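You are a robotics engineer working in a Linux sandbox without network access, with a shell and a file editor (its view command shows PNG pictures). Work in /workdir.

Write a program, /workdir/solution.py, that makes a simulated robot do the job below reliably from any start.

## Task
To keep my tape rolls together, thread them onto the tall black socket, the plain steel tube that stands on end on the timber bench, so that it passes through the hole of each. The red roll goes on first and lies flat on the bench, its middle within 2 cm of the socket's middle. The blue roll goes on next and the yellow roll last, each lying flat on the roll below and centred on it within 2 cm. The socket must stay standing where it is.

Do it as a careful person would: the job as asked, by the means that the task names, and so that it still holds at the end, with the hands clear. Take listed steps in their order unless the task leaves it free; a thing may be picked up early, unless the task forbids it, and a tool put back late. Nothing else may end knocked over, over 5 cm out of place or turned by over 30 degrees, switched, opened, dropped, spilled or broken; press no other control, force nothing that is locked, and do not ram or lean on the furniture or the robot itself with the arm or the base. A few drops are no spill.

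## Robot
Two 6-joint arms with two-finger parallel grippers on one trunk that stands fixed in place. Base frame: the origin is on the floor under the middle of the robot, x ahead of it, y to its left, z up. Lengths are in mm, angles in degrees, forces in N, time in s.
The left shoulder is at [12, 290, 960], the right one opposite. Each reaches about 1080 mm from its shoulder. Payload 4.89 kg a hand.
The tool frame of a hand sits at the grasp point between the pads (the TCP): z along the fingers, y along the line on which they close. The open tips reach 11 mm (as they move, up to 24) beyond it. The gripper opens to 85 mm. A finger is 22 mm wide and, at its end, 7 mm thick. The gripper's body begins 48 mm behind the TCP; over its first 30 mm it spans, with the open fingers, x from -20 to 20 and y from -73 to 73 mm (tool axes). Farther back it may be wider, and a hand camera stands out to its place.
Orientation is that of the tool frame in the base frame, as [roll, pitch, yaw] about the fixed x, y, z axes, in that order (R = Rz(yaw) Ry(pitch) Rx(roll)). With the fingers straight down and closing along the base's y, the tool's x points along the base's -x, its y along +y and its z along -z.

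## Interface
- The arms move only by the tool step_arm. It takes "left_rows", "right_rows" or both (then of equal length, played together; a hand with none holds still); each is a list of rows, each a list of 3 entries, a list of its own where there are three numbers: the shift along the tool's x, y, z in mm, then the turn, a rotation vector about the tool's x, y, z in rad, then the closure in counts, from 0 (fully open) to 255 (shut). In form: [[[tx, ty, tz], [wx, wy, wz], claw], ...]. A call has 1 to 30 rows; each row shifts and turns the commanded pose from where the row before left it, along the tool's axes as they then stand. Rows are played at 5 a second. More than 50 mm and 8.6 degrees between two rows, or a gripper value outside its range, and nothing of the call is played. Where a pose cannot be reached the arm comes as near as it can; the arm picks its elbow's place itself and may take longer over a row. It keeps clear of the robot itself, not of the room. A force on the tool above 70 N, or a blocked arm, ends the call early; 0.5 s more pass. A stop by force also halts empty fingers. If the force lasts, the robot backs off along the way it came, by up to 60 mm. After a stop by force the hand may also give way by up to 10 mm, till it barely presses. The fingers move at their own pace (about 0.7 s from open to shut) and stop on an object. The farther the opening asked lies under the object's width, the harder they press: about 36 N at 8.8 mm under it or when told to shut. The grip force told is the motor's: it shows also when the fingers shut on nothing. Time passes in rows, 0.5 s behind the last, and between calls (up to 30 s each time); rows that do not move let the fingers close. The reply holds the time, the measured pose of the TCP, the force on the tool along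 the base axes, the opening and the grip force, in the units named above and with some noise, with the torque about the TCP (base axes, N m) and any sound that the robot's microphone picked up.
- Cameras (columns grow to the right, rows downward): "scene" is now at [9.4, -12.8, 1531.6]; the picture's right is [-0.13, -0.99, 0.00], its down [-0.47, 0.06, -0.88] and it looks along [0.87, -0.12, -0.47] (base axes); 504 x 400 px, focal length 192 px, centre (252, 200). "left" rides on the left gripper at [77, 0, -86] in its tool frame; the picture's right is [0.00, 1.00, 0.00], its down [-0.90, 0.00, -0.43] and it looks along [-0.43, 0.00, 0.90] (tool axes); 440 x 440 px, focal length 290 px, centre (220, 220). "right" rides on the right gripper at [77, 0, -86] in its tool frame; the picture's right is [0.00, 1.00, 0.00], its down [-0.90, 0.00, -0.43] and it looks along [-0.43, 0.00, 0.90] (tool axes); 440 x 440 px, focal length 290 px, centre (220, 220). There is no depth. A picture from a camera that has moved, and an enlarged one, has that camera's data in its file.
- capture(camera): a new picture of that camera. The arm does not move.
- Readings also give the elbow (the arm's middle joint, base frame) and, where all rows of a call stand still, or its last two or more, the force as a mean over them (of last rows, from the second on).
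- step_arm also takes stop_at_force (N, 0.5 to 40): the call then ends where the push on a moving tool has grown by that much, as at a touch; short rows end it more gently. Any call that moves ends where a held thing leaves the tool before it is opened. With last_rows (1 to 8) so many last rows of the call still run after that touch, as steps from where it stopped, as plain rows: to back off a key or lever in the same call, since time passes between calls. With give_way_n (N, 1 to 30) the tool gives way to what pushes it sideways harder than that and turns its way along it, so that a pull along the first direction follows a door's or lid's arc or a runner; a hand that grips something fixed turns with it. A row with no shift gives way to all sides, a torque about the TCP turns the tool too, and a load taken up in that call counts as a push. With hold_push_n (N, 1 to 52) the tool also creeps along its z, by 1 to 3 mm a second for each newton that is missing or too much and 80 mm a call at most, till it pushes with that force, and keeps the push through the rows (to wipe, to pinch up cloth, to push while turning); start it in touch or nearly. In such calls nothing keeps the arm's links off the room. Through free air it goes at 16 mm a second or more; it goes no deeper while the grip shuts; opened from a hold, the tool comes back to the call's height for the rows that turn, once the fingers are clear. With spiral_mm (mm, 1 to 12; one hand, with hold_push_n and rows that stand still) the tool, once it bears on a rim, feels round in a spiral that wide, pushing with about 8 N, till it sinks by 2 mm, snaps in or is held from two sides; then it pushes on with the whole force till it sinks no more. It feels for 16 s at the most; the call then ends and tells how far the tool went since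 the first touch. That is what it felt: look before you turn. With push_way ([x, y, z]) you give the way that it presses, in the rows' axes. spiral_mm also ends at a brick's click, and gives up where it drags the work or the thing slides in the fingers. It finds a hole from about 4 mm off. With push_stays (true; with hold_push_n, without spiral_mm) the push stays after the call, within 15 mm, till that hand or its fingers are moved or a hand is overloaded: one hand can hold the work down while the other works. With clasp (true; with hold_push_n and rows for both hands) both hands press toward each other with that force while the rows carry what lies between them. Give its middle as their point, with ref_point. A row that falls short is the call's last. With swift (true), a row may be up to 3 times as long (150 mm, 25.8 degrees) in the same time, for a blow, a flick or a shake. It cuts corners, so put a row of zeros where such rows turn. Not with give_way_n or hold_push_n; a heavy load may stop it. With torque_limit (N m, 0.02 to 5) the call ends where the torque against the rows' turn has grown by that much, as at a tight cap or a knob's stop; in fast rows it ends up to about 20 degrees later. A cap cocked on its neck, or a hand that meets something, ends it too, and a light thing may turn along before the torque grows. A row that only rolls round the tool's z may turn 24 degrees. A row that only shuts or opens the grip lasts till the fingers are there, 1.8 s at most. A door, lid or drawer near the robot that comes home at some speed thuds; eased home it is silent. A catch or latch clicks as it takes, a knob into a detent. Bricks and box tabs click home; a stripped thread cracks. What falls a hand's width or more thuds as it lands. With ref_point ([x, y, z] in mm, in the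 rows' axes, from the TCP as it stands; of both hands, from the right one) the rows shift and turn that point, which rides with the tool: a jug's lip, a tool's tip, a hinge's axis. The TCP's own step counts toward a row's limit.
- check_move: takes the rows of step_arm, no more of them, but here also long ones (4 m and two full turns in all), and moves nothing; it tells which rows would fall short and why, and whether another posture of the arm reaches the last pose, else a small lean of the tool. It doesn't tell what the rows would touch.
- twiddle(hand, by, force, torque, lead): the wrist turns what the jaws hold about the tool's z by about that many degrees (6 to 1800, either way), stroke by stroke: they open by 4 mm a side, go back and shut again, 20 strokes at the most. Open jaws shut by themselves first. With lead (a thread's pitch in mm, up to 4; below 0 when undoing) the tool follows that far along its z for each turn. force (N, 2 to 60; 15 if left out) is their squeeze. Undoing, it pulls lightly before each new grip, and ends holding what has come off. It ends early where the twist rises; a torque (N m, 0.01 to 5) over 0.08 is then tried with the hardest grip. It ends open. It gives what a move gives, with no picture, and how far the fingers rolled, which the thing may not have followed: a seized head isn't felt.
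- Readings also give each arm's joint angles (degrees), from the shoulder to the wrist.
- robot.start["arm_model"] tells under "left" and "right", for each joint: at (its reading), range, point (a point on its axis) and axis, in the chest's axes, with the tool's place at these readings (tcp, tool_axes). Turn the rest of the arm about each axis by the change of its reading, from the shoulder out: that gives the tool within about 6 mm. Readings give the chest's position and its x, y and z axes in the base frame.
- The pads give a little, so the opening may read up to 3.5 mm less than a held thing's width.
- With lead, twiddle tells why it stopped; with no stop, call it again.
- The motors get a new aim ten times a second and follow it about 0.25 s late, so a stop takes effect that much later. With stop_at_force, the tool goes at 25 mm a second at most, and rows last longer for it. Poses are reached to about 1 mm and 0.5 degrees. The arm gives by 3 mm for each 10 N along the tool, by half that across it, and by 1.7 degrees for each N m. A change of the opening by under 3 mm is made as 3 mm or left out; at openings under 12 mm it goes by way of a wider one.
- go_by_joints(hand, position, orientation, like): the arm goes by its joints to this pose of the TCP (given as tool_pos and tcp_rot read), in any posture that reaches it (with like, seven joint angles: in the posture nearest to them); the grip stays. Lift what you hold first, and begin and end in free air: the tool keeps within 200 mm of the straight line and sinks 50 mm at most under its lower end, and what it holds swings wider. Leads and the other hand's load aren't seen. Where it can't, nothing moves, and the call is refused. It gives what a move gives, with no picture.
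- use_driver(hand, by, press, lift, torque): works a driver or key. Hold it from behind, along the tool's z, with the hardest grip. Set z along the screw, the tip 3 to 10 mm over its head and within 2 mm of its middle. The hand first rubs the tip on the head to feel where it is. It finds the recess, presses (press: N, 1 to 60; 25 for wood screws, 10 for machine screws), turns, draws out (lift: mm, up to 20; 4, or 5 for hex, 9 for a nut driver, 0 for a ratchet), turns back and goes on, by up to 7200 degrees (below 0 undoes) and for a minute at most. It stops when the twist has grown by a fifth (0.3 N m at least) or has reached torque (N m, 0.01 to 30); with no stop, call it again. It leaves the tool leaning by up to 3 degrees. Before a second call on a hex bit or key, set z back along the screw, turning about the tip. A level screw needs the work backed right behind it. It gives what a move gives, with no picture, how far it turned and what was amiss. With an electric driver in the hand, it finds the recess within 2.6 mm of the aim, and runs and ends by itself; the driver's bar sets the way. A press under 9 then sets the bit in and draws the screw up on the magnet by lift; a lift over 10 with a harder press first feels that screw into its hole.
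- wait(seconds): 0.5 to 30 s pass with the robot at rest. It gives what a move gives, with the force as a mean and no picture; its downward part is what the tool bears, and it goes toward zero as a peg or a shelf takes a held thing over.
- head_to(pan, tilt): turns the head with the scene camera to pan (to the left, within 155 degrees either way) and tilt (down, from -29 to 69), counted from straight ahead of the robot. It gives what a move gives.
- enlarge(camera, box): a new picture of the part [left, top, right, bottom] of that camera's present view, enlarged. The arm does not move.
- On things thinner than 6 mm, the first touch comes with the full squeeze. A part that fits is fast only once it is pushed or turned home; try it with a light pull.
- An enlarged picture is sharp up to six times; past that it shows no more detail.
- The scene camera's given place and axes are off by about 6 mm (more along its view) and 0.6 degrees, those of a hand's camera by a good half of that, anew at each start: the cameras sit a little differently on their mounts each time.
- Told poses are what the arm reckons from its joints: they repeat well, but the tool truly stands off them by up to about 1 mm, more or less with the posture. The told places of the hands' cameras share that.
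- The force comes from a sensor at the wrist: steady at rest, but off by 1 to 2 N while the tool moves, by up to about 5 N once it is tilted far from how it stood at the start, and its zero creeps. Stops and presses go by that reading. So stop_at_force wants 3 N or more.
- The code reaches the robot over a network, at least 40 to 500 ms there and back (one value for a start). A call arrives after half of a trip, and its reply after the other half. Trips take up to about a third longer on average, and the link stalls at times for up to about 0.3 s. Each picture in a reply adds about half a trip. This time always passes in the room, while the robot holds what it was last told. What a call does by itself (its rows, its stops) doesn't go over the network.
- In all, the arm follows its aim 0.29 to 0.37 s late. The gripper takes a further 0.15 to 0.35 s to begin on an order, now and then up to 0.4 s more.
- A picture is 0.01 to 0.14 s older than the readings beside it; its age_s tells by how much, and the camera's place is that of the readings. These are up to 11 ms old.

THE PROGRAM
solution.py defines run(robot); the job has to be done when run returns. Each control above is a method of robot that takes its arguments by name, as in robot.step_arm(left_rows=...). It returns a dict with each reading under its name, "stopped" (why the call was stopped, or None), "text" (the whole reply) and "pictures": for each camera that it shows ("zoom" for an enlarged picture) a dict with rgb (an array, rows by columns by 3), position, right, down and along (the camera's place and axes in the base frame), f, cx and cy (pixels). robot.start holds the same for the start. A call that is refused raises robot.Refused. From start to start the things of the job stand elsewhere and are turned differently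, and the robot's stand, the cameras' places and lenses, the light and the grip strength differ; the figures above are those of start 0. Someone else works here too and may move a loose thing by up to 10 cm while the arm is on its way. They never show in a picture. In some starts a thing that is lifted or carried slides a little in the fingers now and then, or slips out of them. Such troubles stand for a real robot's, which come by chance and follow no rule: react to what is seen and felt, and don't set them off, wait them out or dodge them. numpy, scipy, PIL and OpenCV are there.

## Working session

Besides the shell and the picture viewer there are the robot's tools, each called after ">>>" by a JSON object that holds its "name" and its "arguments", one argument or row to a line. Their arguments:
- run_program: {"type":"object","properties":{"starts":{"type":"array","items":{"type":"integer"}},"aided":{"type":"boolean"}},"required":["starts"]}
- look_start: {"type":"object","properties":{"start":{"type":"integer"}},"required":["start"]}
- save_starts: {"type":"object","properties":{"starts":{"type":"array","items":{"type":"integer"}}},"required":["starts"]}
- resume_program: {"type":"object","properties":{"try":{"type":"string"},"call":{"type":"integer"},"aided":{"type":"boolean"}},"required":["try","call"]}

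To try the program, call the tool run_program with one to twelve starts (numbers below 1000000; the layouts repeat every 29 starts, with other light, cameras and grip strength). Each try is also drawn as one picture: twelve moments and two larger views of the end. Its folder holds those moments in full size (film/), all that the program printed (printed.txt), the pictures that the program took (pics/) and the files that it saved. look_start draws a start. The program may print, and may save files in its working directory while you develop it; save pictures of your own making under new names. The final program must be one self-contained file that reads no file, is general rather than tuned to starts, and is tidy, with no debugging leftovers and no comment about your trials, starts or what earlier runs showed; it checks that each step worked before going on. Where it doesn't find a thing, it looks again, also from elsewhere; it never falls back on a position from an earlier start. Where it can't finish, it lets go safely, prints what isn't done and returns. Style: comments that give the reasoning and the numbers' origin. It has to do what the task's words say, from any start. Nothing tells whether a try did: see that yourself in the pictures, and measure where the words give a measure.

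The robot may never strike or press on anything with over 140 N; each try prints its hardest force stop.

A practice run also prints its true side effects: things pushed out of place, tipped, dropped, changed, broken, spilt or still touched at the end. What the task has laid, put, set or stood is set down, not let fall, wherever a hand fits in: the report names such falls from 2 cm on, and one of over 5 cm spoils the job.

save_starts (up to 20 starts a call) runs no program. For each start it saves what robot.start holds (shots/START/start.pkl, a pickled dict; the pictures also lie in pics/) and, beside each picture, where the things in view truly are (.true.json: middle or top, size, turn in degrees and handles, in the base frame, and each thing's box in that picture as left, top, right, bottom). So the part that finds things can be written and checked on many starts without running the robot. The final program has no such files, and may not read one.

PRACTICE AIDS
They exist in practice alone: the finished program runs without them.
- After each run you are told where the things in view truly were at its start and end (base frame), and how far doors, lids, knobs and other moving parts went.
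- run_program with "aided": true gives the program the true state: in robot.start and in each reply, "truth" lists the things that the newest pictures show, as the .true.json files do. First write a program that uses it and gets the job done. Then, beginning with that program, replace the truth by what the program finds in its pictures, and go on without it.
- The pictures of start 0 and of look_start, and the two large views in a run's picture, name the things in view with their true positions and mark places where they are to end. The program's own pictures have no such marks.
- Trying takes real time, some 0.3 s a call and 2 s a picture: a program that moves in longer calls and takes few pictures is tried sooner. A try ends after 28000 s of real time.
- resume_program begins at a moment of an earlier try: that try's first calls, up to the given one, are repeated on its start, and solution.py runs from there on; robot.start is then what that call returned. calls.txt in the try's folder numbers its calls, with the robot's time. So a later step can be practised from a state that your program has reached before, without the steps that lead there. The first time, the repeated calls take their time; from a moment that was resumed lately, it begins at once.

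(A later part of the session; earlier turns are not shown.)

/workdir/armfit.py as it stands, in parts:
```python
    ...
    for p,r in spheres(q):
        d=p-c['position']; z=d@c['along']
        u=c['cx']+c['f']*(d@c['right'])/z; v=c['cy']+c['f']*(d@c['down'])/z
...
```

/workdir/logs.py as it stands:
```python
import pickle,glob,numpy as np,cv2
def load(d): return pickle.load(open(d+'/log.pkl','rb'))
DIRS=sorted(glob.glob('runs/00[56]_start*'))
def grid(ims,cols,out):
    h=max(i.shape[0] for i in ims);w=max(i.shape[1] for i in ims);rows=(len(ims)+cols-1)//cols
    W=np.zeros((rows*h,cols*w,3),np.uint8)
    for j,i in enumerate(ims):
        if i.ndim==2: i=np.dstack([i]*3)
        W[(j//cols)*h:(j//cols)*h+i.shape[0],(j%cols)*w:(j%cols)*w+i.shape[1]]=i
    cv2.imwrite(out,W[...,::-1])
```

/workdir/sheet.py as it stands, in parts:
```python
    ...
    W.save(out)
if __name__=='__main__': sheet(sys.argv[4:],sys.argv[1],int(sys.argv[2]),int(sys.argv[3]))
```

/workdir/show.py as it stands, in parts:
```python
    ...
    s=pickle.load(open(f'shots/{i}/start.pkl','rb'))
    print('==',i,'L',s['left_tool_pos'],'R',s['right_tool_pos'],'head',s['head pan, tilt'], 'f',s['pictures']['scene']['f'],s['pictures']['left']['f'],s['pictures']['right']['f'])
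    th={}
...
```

View /workdir/v/a.png

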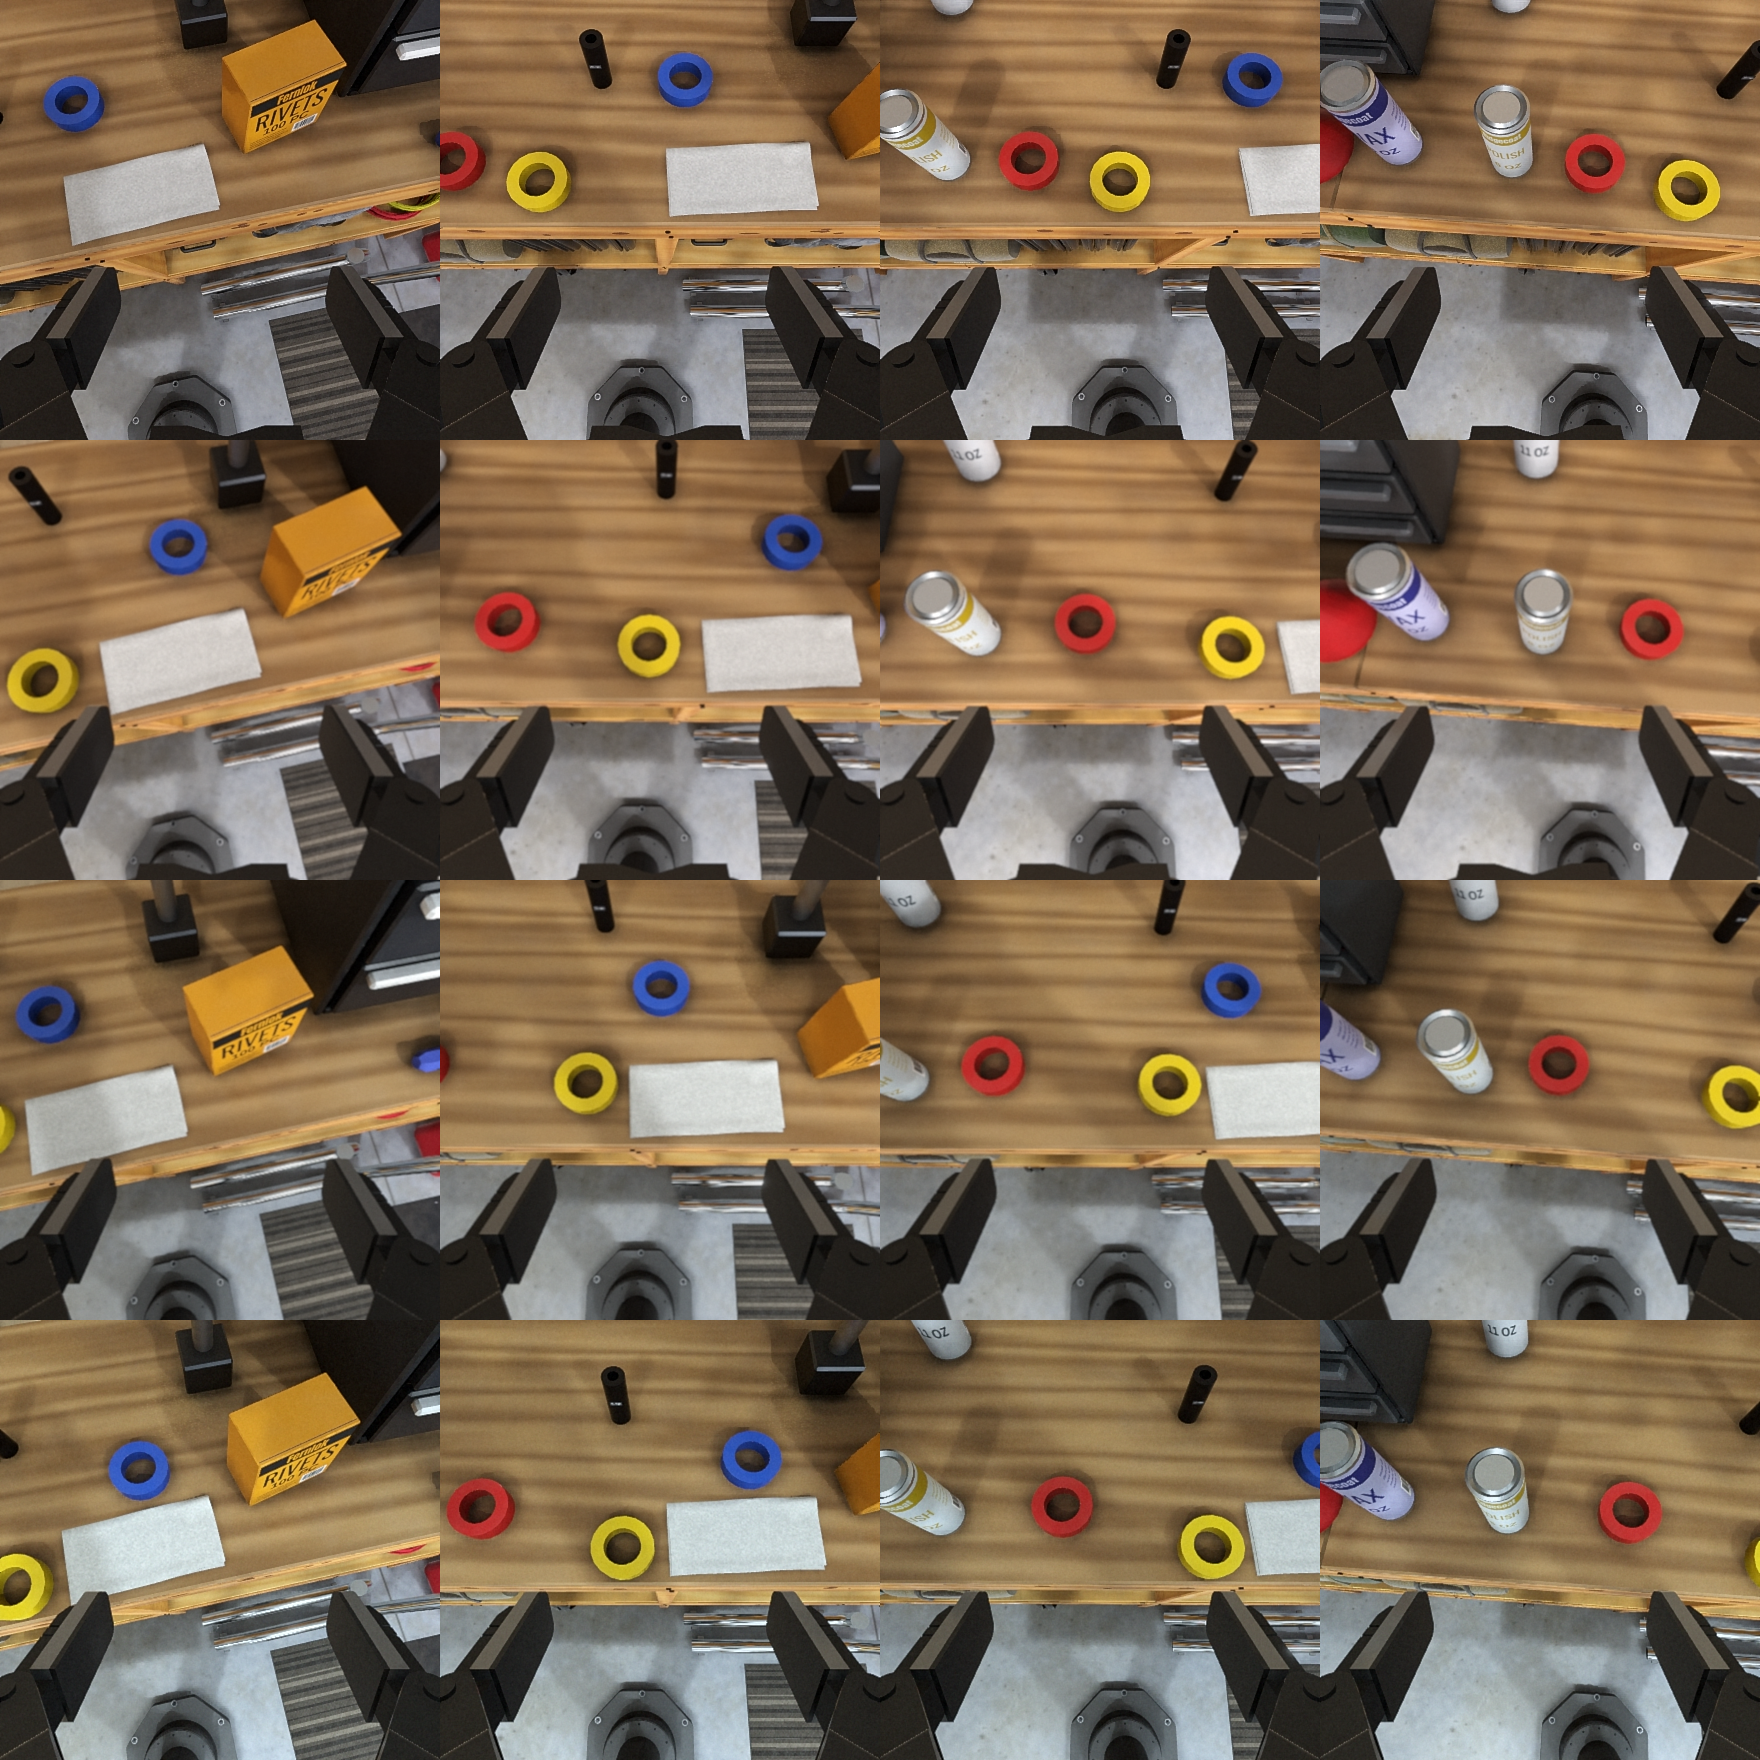

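```bash
cd /workdir; cat > col.py <<'E'
from logs import *
def chroma(rgb):
    L=np.log(cv2.GaussianBlur(rgb.astype(np.float32),(0,0),0.8)+6)
    a=L[...,0]-L[...,1]; b=L[...,1]-L[...,2]; v=L.max(2)
    w=(a>.1)&(a<.6)&(b>.2)&(b<.9)&(v>np.log(60))
    return a-np.median(a[w]),b-np.median(b[w]),v-np.median(v[w]),(np.median(a[w]),np.median(b[w]),np.exp(np.median(v[w])))
ims=[]
for d in DIRS:
    L=load(d)
    for sel in (lambda t:t.startswith('survey'),lambda t:not t.startswith('survey')):
        H=np.zeros((440,440)); C=np.zeros((440,440,3)); refs=[]
        for t,r in L:
            if not sel(t): continue
            rgb=r['pictures']['right']['rgb']; a,b,v,ref=chroma(rgb); refs.append(ref)
            m=np.ones(a.shape,bool)
            if t.startswith('survey'): m[240:]=0
            x=np.clip((a[m]*110+180).astype(int),0,439); y=np.clip((260-b[m]*110).astype(int),0,439)
            np.add.at(H,(y,x),1); np.add.at(C,(y,x),rgb[m])
        im=255-(255-C/np.maximum(H,1)[...,None])*np.clip(np.log(H+1)/4,0,1)[...,None]
        im=im.astype(np.uint8).copy()
        for k in np.arange(-2,2.6,.5):
            cv2.line(im,(int(180+110*k),0),(int(180+110*k),439),(0,200,0) if k==0 else (200,200,200),1); cv2.line(im,(0,int(260-110*k)),(439,int(260-110*k)),(0,200,0) if k==0 else (200,200,200),1)
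        ims.append(im); refs=np.array(refs); print(d,refs.min(0).round(2),refs.max(0).round(2))
grid(ims[0:2]+ims[6:12],4,'v/a.png')
E
python3 col.py
```

```text
runs/005_start1 [  0.28   0.39 142.34] [  0.28   0.4  164.21]
runs/005_start1 [  0.28   0.38 131.98] [  0.3   0.4 161.4]
runs/006_start13 [  0.19   0.36 132.81] [  0.19   0.38 154.43]
runs/006_start13 [  0.2    0.36 124.43] [  0.21   0.37 140.91]
runs/006_start17 [  0.25   0.37 154.36] [  0.26   0.39 179.92]
runs/006_start17 [  0.26   0.37 130.9 ] [  0.28   0.39 165.8 ]
runs/006_start3 [  0.28   0.4  153.03] [  0.29   0.41 168.81]
runs/006_start3 [  0.25   0.34 135.92] [  0.31   0.42 163.36]
runs/006_start6 [  0.24   0.39 145.9 ] [  0.24   0.41 157.6 ]
runs/006_start6 [  0.25   0.39 119.87] [  0.26   0.4  144.36]
runs/006_start7 [  0.2    0.38 137.68] [  0.2    0.39 150.29]
runs/006_start7 [  0.2    0.38 115.54] [  0.22   0.4  149.79]
runs/006_start9 [  0.25   0.43 172.86] [  0.26   0.44 187.69]
runs/006_start9 [  0.25   0.41 153.45] [  0.28   0.45 183.97]
```

View /workdir/v/a.png

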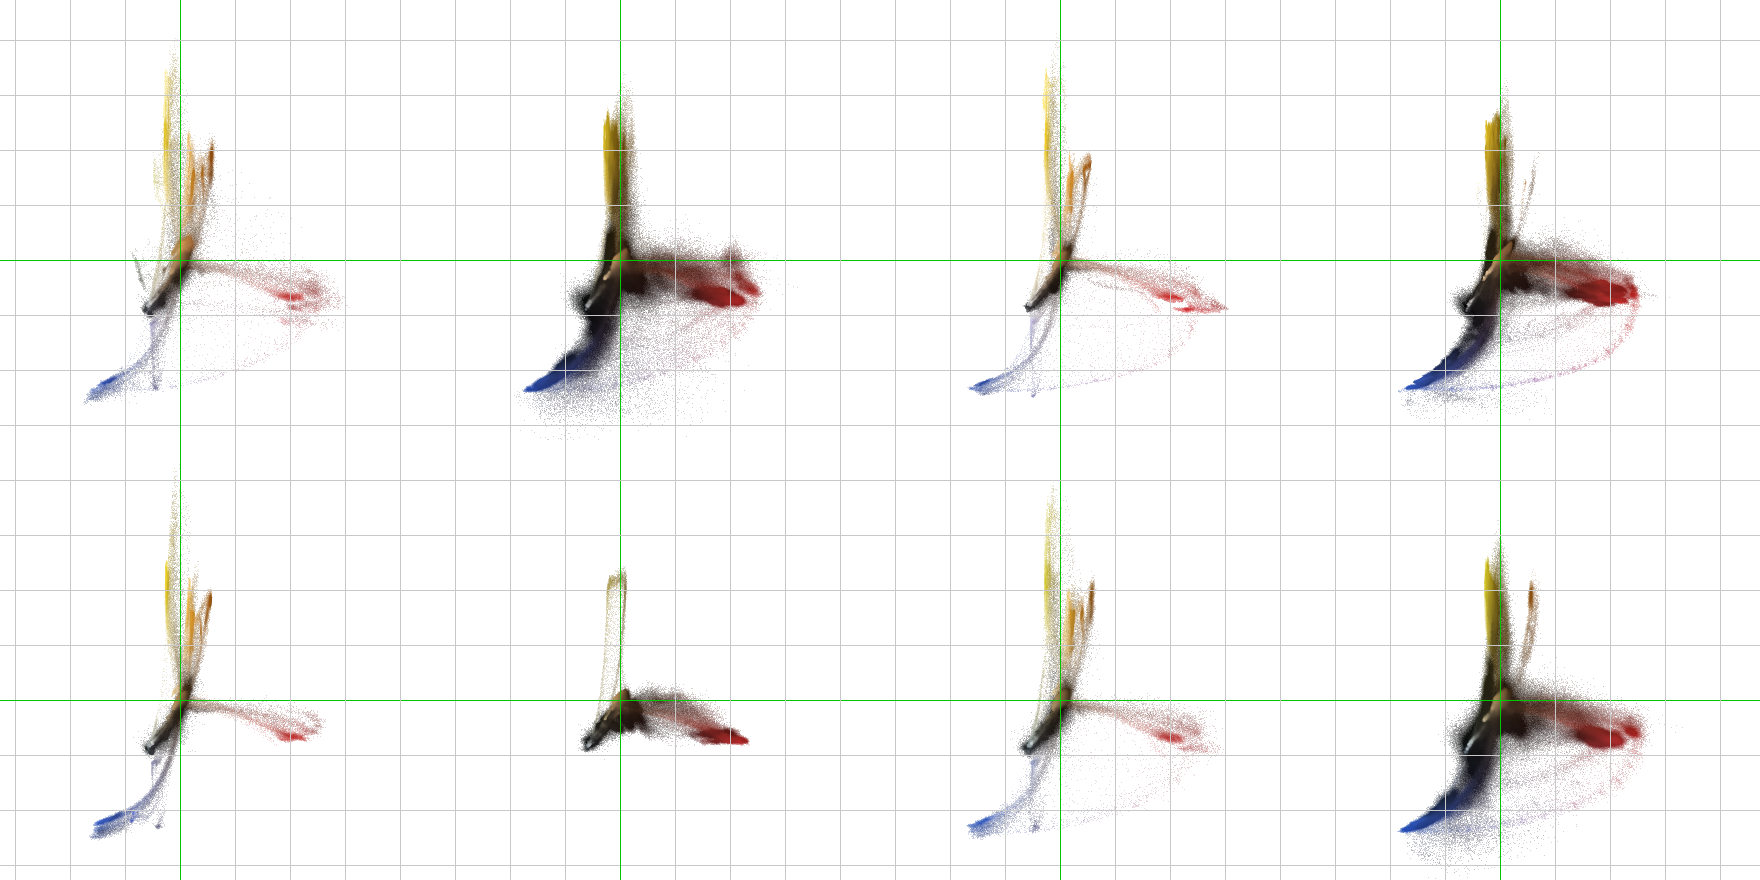

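```bash
cd /workdir; mkdir -p src; cat > src/p1_see.py <<'E'
import cv2
import numpy as np
from scipy import ndimage
from scipy.optimize import least_squares
from scipy.spatial.transform import Rotation

ORDER = ("red", "blue", "yellow")
UP = np.array([0.0, 0.0, 1.0])

# Sizes of the things in mm, as measured on them.
ROLL_R, HOLE_R, ROLL_H = 40.0, 23.0, 19.0
SOCKET_R, SOCKET_H = 15.5, 75.0

# The hand, from its data sheet (tool axes, mm): the open pads' inner faces, their
# half width, and how far the tips reach beyond the TCP.
PAD_Y, PAD_X, TIP_Z = 42.6, 11.0, 11.0
FINGER_ROW = 250  # the open fingers cover the hand camera's picture from about row 255 down


# ---------------------------------------------------------------- pictures

class View:
    """A hand camera picture with its geometry and its pixels sorted by colour."""

    def __init__(self, picture):
        self.rgb = np.asarray(picture["rgb"], np.float32)
        self.axes = np.array([picture["right"], picture["down"], picture["along"]], float)
        self.told = np.array(picture["position"], float)
        self.place = self.told
        self.f = picture["f"]
        self.middle = np.array([picture["cx"], picture["cy"]]) - 0.5  # as an array index

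        # Log ratios of the channels, counted from the bench's wood, depend neither on the
        # light's strength nor on the camera's colour cast. Each limit below lies about
        # half way between the wood (0, 0) and the thing's own colour: red (1.0, -0.3),
        # blue (-0.7, -1.1), yellow (-0.1, 1.1); the orange carton has a above 0.06.
        log = np.log(cv2.GaussianBlur(self.rgb, (0, 0), 0.8) + 6)
        a, b, light = log[..., 0] - log[..., 1], log[..., 1] - log[..., 2], log.max(2)
        brown = (a > 0.08) & (a < 0.6) & (b > 0.2) & (b < 0.9) & (light > np.log(60))
        if brown.any():
            a, b, light = (c - np.median(c[brown]) for c in (a, b, light))
        masks = {
            "red": (a > 0.5) & (b < 0.3),
            "blue": (b < -0.7) & (a < -0.28),
            "yellow": (b > 0.5) & (a < 0.06),
            "wood": (abs(a) < 0.14) & (b > -0.24) & (b < 0.28) & (light > -1.2),
            "socket": (light < -1.15) & (a < 0.0) & (b < -0.15) & (b > -0.7),
        }
        self.masks = {}
        for name, mask in masks.items():
            # Opening drops the thin seams where two other colours blend into this one.
            mask = cv2.morphologyEx(mask.astype(np.uint8), cv2.MORPH_OPEN, np.ones((3, 3)))
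            self.masks[name] = cv2.morphologyEx(mask, cv2.MORPH_CLOSE, np.ones((3, 3)))

    def correct(self, mount):
        """Put the camera where it truly sits; mount is in the camera's own axes."""
        self.place = self.told + mount @ self.axes

    def project(self, points):
        local = (points - self.place) @ self.axes.T
        return self.middle + self.f * local[..., :2] / np.maximum(local[..., 2:], 1.0)

    def ray(self, pixel):
        """Direction through a pixel, scaled to a depth of 1."""
        return np.append((pixel - self.middle) / self.f, 1.0) @ self.axes

    def sample(self, mask, points, last_row=None):
        """For each point: is it in the picture, and is the mask set there?"""
        u, v = np.moveaxis(np.rint(self.project(points)).astype(int), -1, 0)
        rows, columns = mask.shape
        seen = (u >= 0) & (u < columns) & (v >= 0) & (v < (last_row or rows))
        return seen, seen & (mask[v.clip(0, rows - 1), u.clip(0, columns - 1)] > 0)


def mount_error(views, tool):
    """How far the camera sits off its told place, from where it shows the open pads.

    The told place is off by 3 to 4 mm, more than the 2.6 mm that a roll leaves to each
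    pad. tool is the hand's pose for the first view. The pads stay put in the picture
    and are dark, so they stand out in the brightest of several views.
    """
    view, (tcp, axes) = views[0], tool
    bright = np.max([v.rgb.max(2) for v in views], axis=0)
    slope = ndimage.gaussian_filter(bright, 1.0, order=(0, 1))
    marks = []  # (side, the two ends of a pad's edge, rows and columns where it was seen)

    def columns(ends, rows, mount):
        local = (ends - view.told) @ view.axes.T - mount
        (u0, v0), (u1, v1) = view.middle + view.f * local[:, :2] / local[:, 2:]
        return u0 + (u1 - u0) * (rows - v0) / (v1 - v0)

    mount = np.zeros(3)
    for reach in (22, 5):  # px to each side: first 8 mm of error, then what is left of it
        marks = []
        for side in (-1, 1):
            # The tip's edge and the lower edge of each pad, short of the rounded corner.
            for edge in ([(8, TIP_Z), (-4, TIP_Z)], [(-PAD_X, 3), (-PAD_X, -18)]):
                ends = tcp + np.array([(x, side * PAD_Y, z) for x, z in edge]) @ axes.T
                top, bottom = view.project(ends - mount @ view.axes)[:, 1]
                rows = np.arange(int(top), int(bottom))
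                offsets = np.arange(-reach, reach + 0.1, 0.25)
                scan = columns(ends, rows, mount)[:, None] + offsets
                drop = -side * ndimage.map_coordinates(
                    slope, [np.broadcast_to(rows[:, None], scan.shape), scan], order=3)
                marks.append((ends, rows, scan[np.arange(len(rows)), drop.argmax(1)]))
        fit = least_squares(lambda m: np.concatenate([columns(e, r, m) - u for e, r, u in marks]),
                            mount, loss="soft_l1", f_scale=0.5)
        mount = fit.x
    return mount, np.mean(abs(fit.fun) < 1.5)


# ---------------------------------------------------------------- finding the things

TURN = np.linspace(0, 2 * np.pi, 64, endpoint=False)
CIRCLE = np.column_stack([np.cos(TURN), np.sin(TURN)])


def outside(pixels, corners):
    """Signed distance of pixels from the convex hull of corners (inside: below 0)."""
    return (pixels @ CIRCLE.T - (corners @ CIRCLE.T).max(0)).max(1)


class Tube:
    """A roll or the socket: a round body with its middle, its axis and perhaps a hole."""

    def __init__(self, name, centre, axis=UP, height=ROLL_H):
        self.name, self.centre, self.axis, self.height = name, np.array(centre, float), axis, height
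        self.radius, self.hole = (SOCKET_R, 0.0) if name == "socket" else (ROLL_R, HOLE_R)

    @property
    def tilt(self):
        return np.degrees(np.arccos(min(1.0, abs(self.axis[2]))))

    def rims(self, radius):
        """The circles of that radius on the two end faces."""
        across = np.linalg.svd(self.axis[None])[2][1:]
        ends = self.centre + np.outer([-0.5, 0.5], self.axis * self.height)
        return ends[:, None] + radius * CIRCLE @ across

    def edges(self, view, pixels):
        """Distances of pixels from the outline and from the edge of the see-through hole,
        both below 0 on the body's side."""
        outer = outside(pixels, view.project(self.rims(self.radius)).reshape(-1, 2))
        if not self.hole:
            return outer, np.full(len(pixels), -np.inf)
        return outer, -np.maximum(*(outside(pixels, rim) for rim in view.project(self.rims(self.hole))))

    def match(self, view):
        """Overlap (0 to 1) of the expected silhouette with the pixels of its colour nearby."""
        corners = view.project(self.rims(self.radius)).reshape(-1, 2)
        low, high = corners.min(0), corners.max(0)
        rim = 0.15 * (high - low).min()
        pixels = np.rint(np.linspace(low - rim, high + rim, 40)).astype(int)
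        pixels = np.stack(np.meshgrid(*pixels.T), -1).reshape(-1, 2)
        outer, inner = self.edges(view, pixels)
        mask = view.masks[self.name]
        seen = ((pixels >= 0) & (pixels < mask.shape[::-1])).all(1)
        coloured = seen & (mask[pixels[:, 1] * seen, pixels[:, 0] * seen] > 0) & (outer < rim)
        body = (outer < 0) & (inner < 0)
        return (body & coloured).sum() / max(1, (body | coloured).sum())


def outline(mask):
    """Points between set and unset pixels, as (column, row)."""
    v, u = np.nonzero(mask[:, 1:] != mask[:, :-1])
    w, x = np.nonzero(mask[1:] != mask[:-1])
    return np.vstack([np.column_stack([u + 0.5, v]), np.column_stack([x, w + 0.5])])


def refine(tube, views, free_height=True, free_axis=False):
    """Move a tube so that its edges lie on the edges of its colour in all the views."""
    across = np.linalg.svd(tube.axis[None])[2][1:]
    free = np.array([True, True, free_height, free_axis, free_axis, True])

    def posed(x):
        full = np.zeros(6)
        full[free] = x
        axis = tube.axis + full[3:5] @ across / tube.radius
        return Tube(tube.name, tube.centre + full[:3], axis / np.linalg.norm(axis), tube.height), full[5]

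    def misses(x, sets):
        # Blur makes a colour's patch a little too fat or thin: that is the last unknown.
        guess, fat = posed(x)
        gaps = [np.maximum(*guess.edges(view, points)) - fat for view, points in sets]
        return np.append(np.concatenate(gaps), 2 * fat)

    x = np.zeros(free.sum())
    outlines = [outline(view.masks[tube.name]) for view in views]
    for band in (10.0, 4.0, 2.0):  # mm; edges farther off belong to something else
        sets = []
        for view, points in zip(views, outlines):
            scale = view.f / np.linalg.norm(tube.centre - view.place)
            near = points[abs(np.maximum(*posed(x)[0].edges(view, points))) < band * scale + 1]
            if len(near) > 20:
                sets.append((view, near[::1 + len(near) // 300]))
        if not sets:
            break
        x = least_squares(misses, x, args=(sets,), loss="cauchy", f_scale=band / 3,
                          diff_step=None, max_nfev=25).x
    return posed(x)[0]


def find_roll(name, views):
    """The roll of that colour and how well it fits, with no knowledge of where it is."""
    best, best_score = None, 0.0
    for view in views:
        count, labels, stats, _ = cv2.connectedComponentsWithStats(view.masks[name])
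        for k in range(1, count):
            if stats[k, cv2.CC_STAT_AREA] < 250:  # a third of a roll at 700 mm
                continue
            # A ring's longest extent is its diameter however it lies: that gives the range.
            pixel, radius = cv2.minEnclosingCircle(np.argwhere(labels == k)[:, ::-1].astype(np.float32))
            ray = view.ray(np.array(pixel))
            guess = Tube(name, view.place + ray * ROLL_R * view.f / radius)
            if best is not None and np.linalg.norm(guess.centre - best.centre) < 30:
                continue
            guess = refine(guess, [view])
            showing = [v for v in views if guess.match(v) > 0.35]
            if not showing:
                continue
            guess = refine(guess, showing)
            score = max(guess.match(v) for v in showing)
            if score > best_score:
                best, best_score = guess, score
    return best, best_score


def socket_at(xy, bench, covered):
    """The part of the socket that stands out of so many rolls."""
    low = covered * ROLL_H
    return Tube("socket", [*xy[:2], bench + (low + SOCKET_H) / 2], height=SOCKET_H - low)


def find_socket(views, bench, covered, places):
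    """The one of the places where all views show a slim dark post with light beside it."""
    heights = np.linspace(covered * ROLL_H + 5, SOCKET_H - 2, 5)
    axis = np.column_stack([places, np.full(len(places), bench)])[:, None] + np.outer(heights, UP)
    votes = np.zeros(len(places))
    for view in views:
        side = np.cross(axis - view.place, UP)
        side /= np.linalg.norm(side, axis=-1, keepdims=True) + 1e-9
        dark = [view.sample(view.masks["socket"], axis + side * SOCKET_R * k, FINGER_ROW)[1].mean(1)
                for k in (-1.6, -0.6, 0.6, 1.6)]
        votes += np.clip(np.minimum(dark[1], dark[2]) - np.maximum(dark[0], dark[3]), 0, None)
    guess = socket_at(places[votes.argmax()], bench, covered)
    showing = [v for v in views if guess.match(v) > 0.35]
    if not showing:
        return None, 0.0
    guess = refine(guess, showing, free_height=False)
    return guess, max(guess.match(v) for v in showing)
E
cat > t1.py <<'E'
from logs import *
import sys,time
exec(open('src/p1_see.py').read())
np.set_printoptions(precision=1,suppress=True,linewidth=200)
def pose(r): return np.array(r['right_tool_pos']),Rotation.from_euler('xyz',r['right_tcp_rot'],degrees=True).as_matrix()
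def truth(r,name,c):
    T=r['truth']; T=T['things'] if isinstance(T,dict) else T
    return min((np.array(t['centre']) for t in T if name in t['name']),key=lambda p:np.linalg.norm(p-c))
if __name__=='__main__':
  for d in DIRS:
    L=load(d); V=[View(r['pictures']['right']) for t,r in L]
    m,q=mount_error(V[:5],pose(L[0][1])); m2,q2=mount_error(V[:4],pose(L[0][1])); m3,q3=mount_error(V[4:5],pose(L[4][1]))
    print(d,'mount',m,round(q,2),m2,round(q2,2),m3,round(q3,2))
    for v in V: v.correct(m)
    t0=time.time(); s=''; z=[]
    for n in ORDER:
        t,sc=find_roll(n,V[:4]); z.append(t.centre[2]-9.5)
        s+=f" {n} {min((t.centre-truth(r,'roll',t.centre) for _,r in L[:4]),key=np.linalg.norm)} {sc:.2f}"
    P=np.stack(np.meshgrid(np.arange(550,1100,5.),np.arange(-600,600,5.)),-1).reshape(-1,2)
    t,sc=find_socket(V[:4],np.median(z),0,P)
    print('  ',s,'socket',t.centre-truth(L[1][1],'socket',t.centre),round(sc,2),round(time.time()-t0,1),'s')
    k=-1
    for (tag,r),v in zip(L,V):
        if tag=='around': k+=1
        if tag in('around',):
            i=[id(x) for x in V].index(id(v)); s=''
            for j in (i-3,i-1,i+1,i+2):
                t,sc=find_roll(ORDER[k],[V[j]])
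                if t is None: continue
                tt=refine(t,[V[j]],free_axis=True)
                s+=f" {L[j][0]} {t.centre-truth(L[j][1],'roll',t.centre)} {sc:.2f} t{tt.tilt:.0f}"
            print('     ',s)
E
python3 t1.py
```

```text
runs/005_start1 mount [-1.   1.   2.4] 1.0 [-1.   1.   2.4] 1.0 [-0.4  1.   2.6] 1.0
    red [ 0.8  0.7 -0.6] 0.96 blue [ 1.6  0.3 -0.5] 0.94 yellow [ 1.9  0.2 -1.1] 0.92 socket [ -43.4 -557.     0.4] 0.69 0.6 s
       hover130 [1.  0.2 1.2] 0.96 t1 hover60 [-0.   0.1  2.4] 0.91 t3 gripped [ 0.3 -0.2  4.4] 0.81 t4 lifted [0.5 0.2 2.9] 0.83 t5
       hover130 [0.2 0.1 3.2] 0.90 t1 hover60 [-0.1 -0.   4.9] 0.86 t2 gripped [0.  0.  6.5] 0.75 t3 lifted [0.6 0.6 6.4] 0.74 t5
       hover130 [0.8 0.1 3.4] 0.95 t3 hover60 [0.4 0.1 1. ] 0.96 t4 gripped [ 0.6 -0.2  2.1] 0.88 t4 lifted [0.3 0.6 2.7] 0.82 t4
runs/006_start13 mount [ 3.  -0.1  0.6] 1.0 [ 3.  -0.1  0.6] 1.0 [3.5 0.3 0.6] 1.0
    red [1.4 1.2 1.2] 0.94 blue [ 1.5  0.9 -0.3] 0.91 yellow [1.8 1.4 0.7] 0.93 socket [-105.7 -532.9    1.7] 0.64 0.5 s
       hover130 [ 1.2  1.1 -0.2] 0.97 t1 hover60 [0.4 0.2 0.9] 0.92 t3 gripped [0.7 0.4 2.9] 0.83 t3 lifted [ 1.1  0.9 -0.3] 0.95 t2
runs/006_start17 mount [-2.   0.4 -3.9] 1.0 [-2.   0.4 -3.9] 1.0 [-1.9  0.1 -3.8] 1.0
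    red [ 0.3  0.1 -0.1] 0.96 blue [-0.3  0.3  0.2] 0.93 yellow [-0.1  0.5  0.9] 0.94 socket [ -87.4 -537.6    1.2] 0.66 0.5 s
       hover130 [ 0.4 -0.3  0.6] 0.96 t2 hover60 [-0.1 -0.5  2.1] 0.92 t1 gripped [-0.4  0.2  4.1] 0.81 t2 lifted [ 0.3 -0.2  4.4] 0.82 t4
       hover130 [-0.2  0.3  4.2] 0.89 t2 hover60 [-0.6 -0.   4.4] 0.86 t3 gripped [-0.1  0.   7.6] 0.75 t5
runs/006_start3 mount [1.1 1.  2.7] 1.0 [1.1 1.  2.7] 1.0 [1.2 1.3 2.6] 1.0
    red [2.1 0.7 0.3] 0.95 blue [ 2.6  0.2 -1.1] 0.93 yellow [ 1.6  0.6 -0.9] 0.93 socket [-164.8 -493.6    0.1] 0.63 0.5 s
       hover130 [1.6 0.5 0.8] 0.97 t2 hover60 [0.9 0.1 2.5] 0.92 t2 gripped [0.8 0.4 3.8] 0.81 t1 lifted [0.4 0.6 1.3] 0.82 t5
       hover130 [ 1.  -0.2  2.9] 0.89 t3 hover60 [ 0.5 -0.5  4.2] 0.82 t3 gripped [ 0.8 -0.3  5.6] 0.75 t9 lifted [ 0.6 -0.4  5.2] 0.76 t4
       hover130 [ 1.1  0.5 -0.7] 0.96 t3 hover60 [0.6 0.1 0.7] 0.97 t2 gripped [0.8 0.5 0.8] 0.92 t6 lifted [0.5 0.1 0.8] 0.86 t1
runs/006_start6 mount [ 0.  -2.9  2.8] 1.0 [ 0.1 -2.8  2.8] 1.0 [ 0.3 -3.4  3.1] 0.99
    red [-0.2 -0.9 -1.1] 0.95 blue [-0.2 -1.  -0.9] 0.92 yellow [-0.2 -1.2 -0.9] 0.91 socket [-129.6 -544.2   -0.1] 0.67 0.5 s
       hover130 [ 0.1 -0.6 -0.1] 0.95 t1 hover60 [-0.3 -0.5  1.5] 0.91 t3 gripped [-0.3 -0.1  2.2] 0.83 t7 lifted [ 0.  -0.4  0.4] 0.94 t2
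runs/006_start7 mount [-0.8 -0.   7.3] 1.0 [-0.8 -0.   7.3] 1.0 [-0.6 -0.2  7.2] 1.0
    red [ 0.9 -1.  -2.6] 0.95 blue [ 0.3 -1.5 -0.8] 0.93 yellow [ 0.9 -1.2 -1.3] 0.93 socket [ -84.9 -518.5   -0.3] 0.66 0.5 s
       hover130 [-0.  -0.2  0.7] 0.94 t0 hover60 [-0.5  0.1  2.3] 0.89 t3 gripped [0.1 0.8 2.1] 0.83 t5 lifted [-0.9  0.1  2.4] 0.83 t6
       hover130 [-0.2 -0.3  3.6] 0.88 t1 hover60 [-0.3 -0.   4.9] 0.83 t1 gripped [-0.8  1.5  6.7] 0.73 t13 lifted [-0.1  0.8  4. ] 0.77 t10
       hover130 [ 0.1 -0.5  1.1] 0.97 t3 hover60 [-0.2 -0.1  2.3] 0.93 t4 gripped [0.2 0.4 1.2] 0.88 t6 lifted [-0.3  1.2  1.8] 0.82 t6
runs/006_start9 mount [-2.5 -3.1  0.2] 1.0 [-2.5 -3.1  0.2] 1.0 [-2.9 -3.2  0.1] 1.0
    red [ 0.4  0.7 -0.6] 0.96 blue [ 0.6  0.9 -0.2] 0.93 yellow [ 0.4  0.1 -2.6] 0.91 socket [-123.1 -557.4    0.4] 0.58 0.6 s
       hover130 [ 0.7 -0.5  1. ] 0.95 t0 hover60 [ 0.2 -0.4  2.9] 0.89 t3 gripped [ 0.7 -0.7  4.9] 0.81 t7 lifted [ 0.2 -0.4  4.6] 0.79 t6
       hover130 [-0.1 -0.4  4. ] 0.88 t2 hover60 [-0.  -0.5  5.4] 0.83 t3 gripped [0.2 0.1 7. ] 0.75 t11 lifted [-0.1  0.2  6.2] 0.73 t4
       hover130 [ 0.9 -0.4  2.7] 0.93 t4 hover60 [ 0.1 -0.2  3.1] 0.94 t4 gripped [ 0.4 -0.1  1.9] 0.88 t7 lifted [ 0.6 -0.6  1.6] 0.85 t3
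```

```bash
cd /workdir; cat > t2.py <<'E'
from t1 import *
def paint(v):
    im=np.zeros(v.rgb.shape,np.uint8)+200
    for n,c in (('wood',(150,110,70)),('red',(255,0,0)),('blue',(0,0,255)),('yellow',(255,255,0)),('socket',(0,0,0))): im[v.masks[n]>0]=c
    return im
if __name__=='__main__':
    L=load(DIRS[5]); tags=[t for t,r in L]; print(list(enumerate(tags)))
    ims=[]
    for idx in ([0,1,17,19],[24,25,36,38]):
        V=[View(L[i][1]['pictures']['right']) for i in idx]
        ims+=[v.rgb.astype(np.uint8) for v in V]+[paint(v) for v in V]
    grid(ims,4,'v/a.png')
E
python3 t2.py | cut -c1-100
```

```text
[(0, 'survey'), (1, 'survey'), (2, 'survey'), (3, 'survey'), (4, 'hover130'), (5, 'hover130'), (6, '
```

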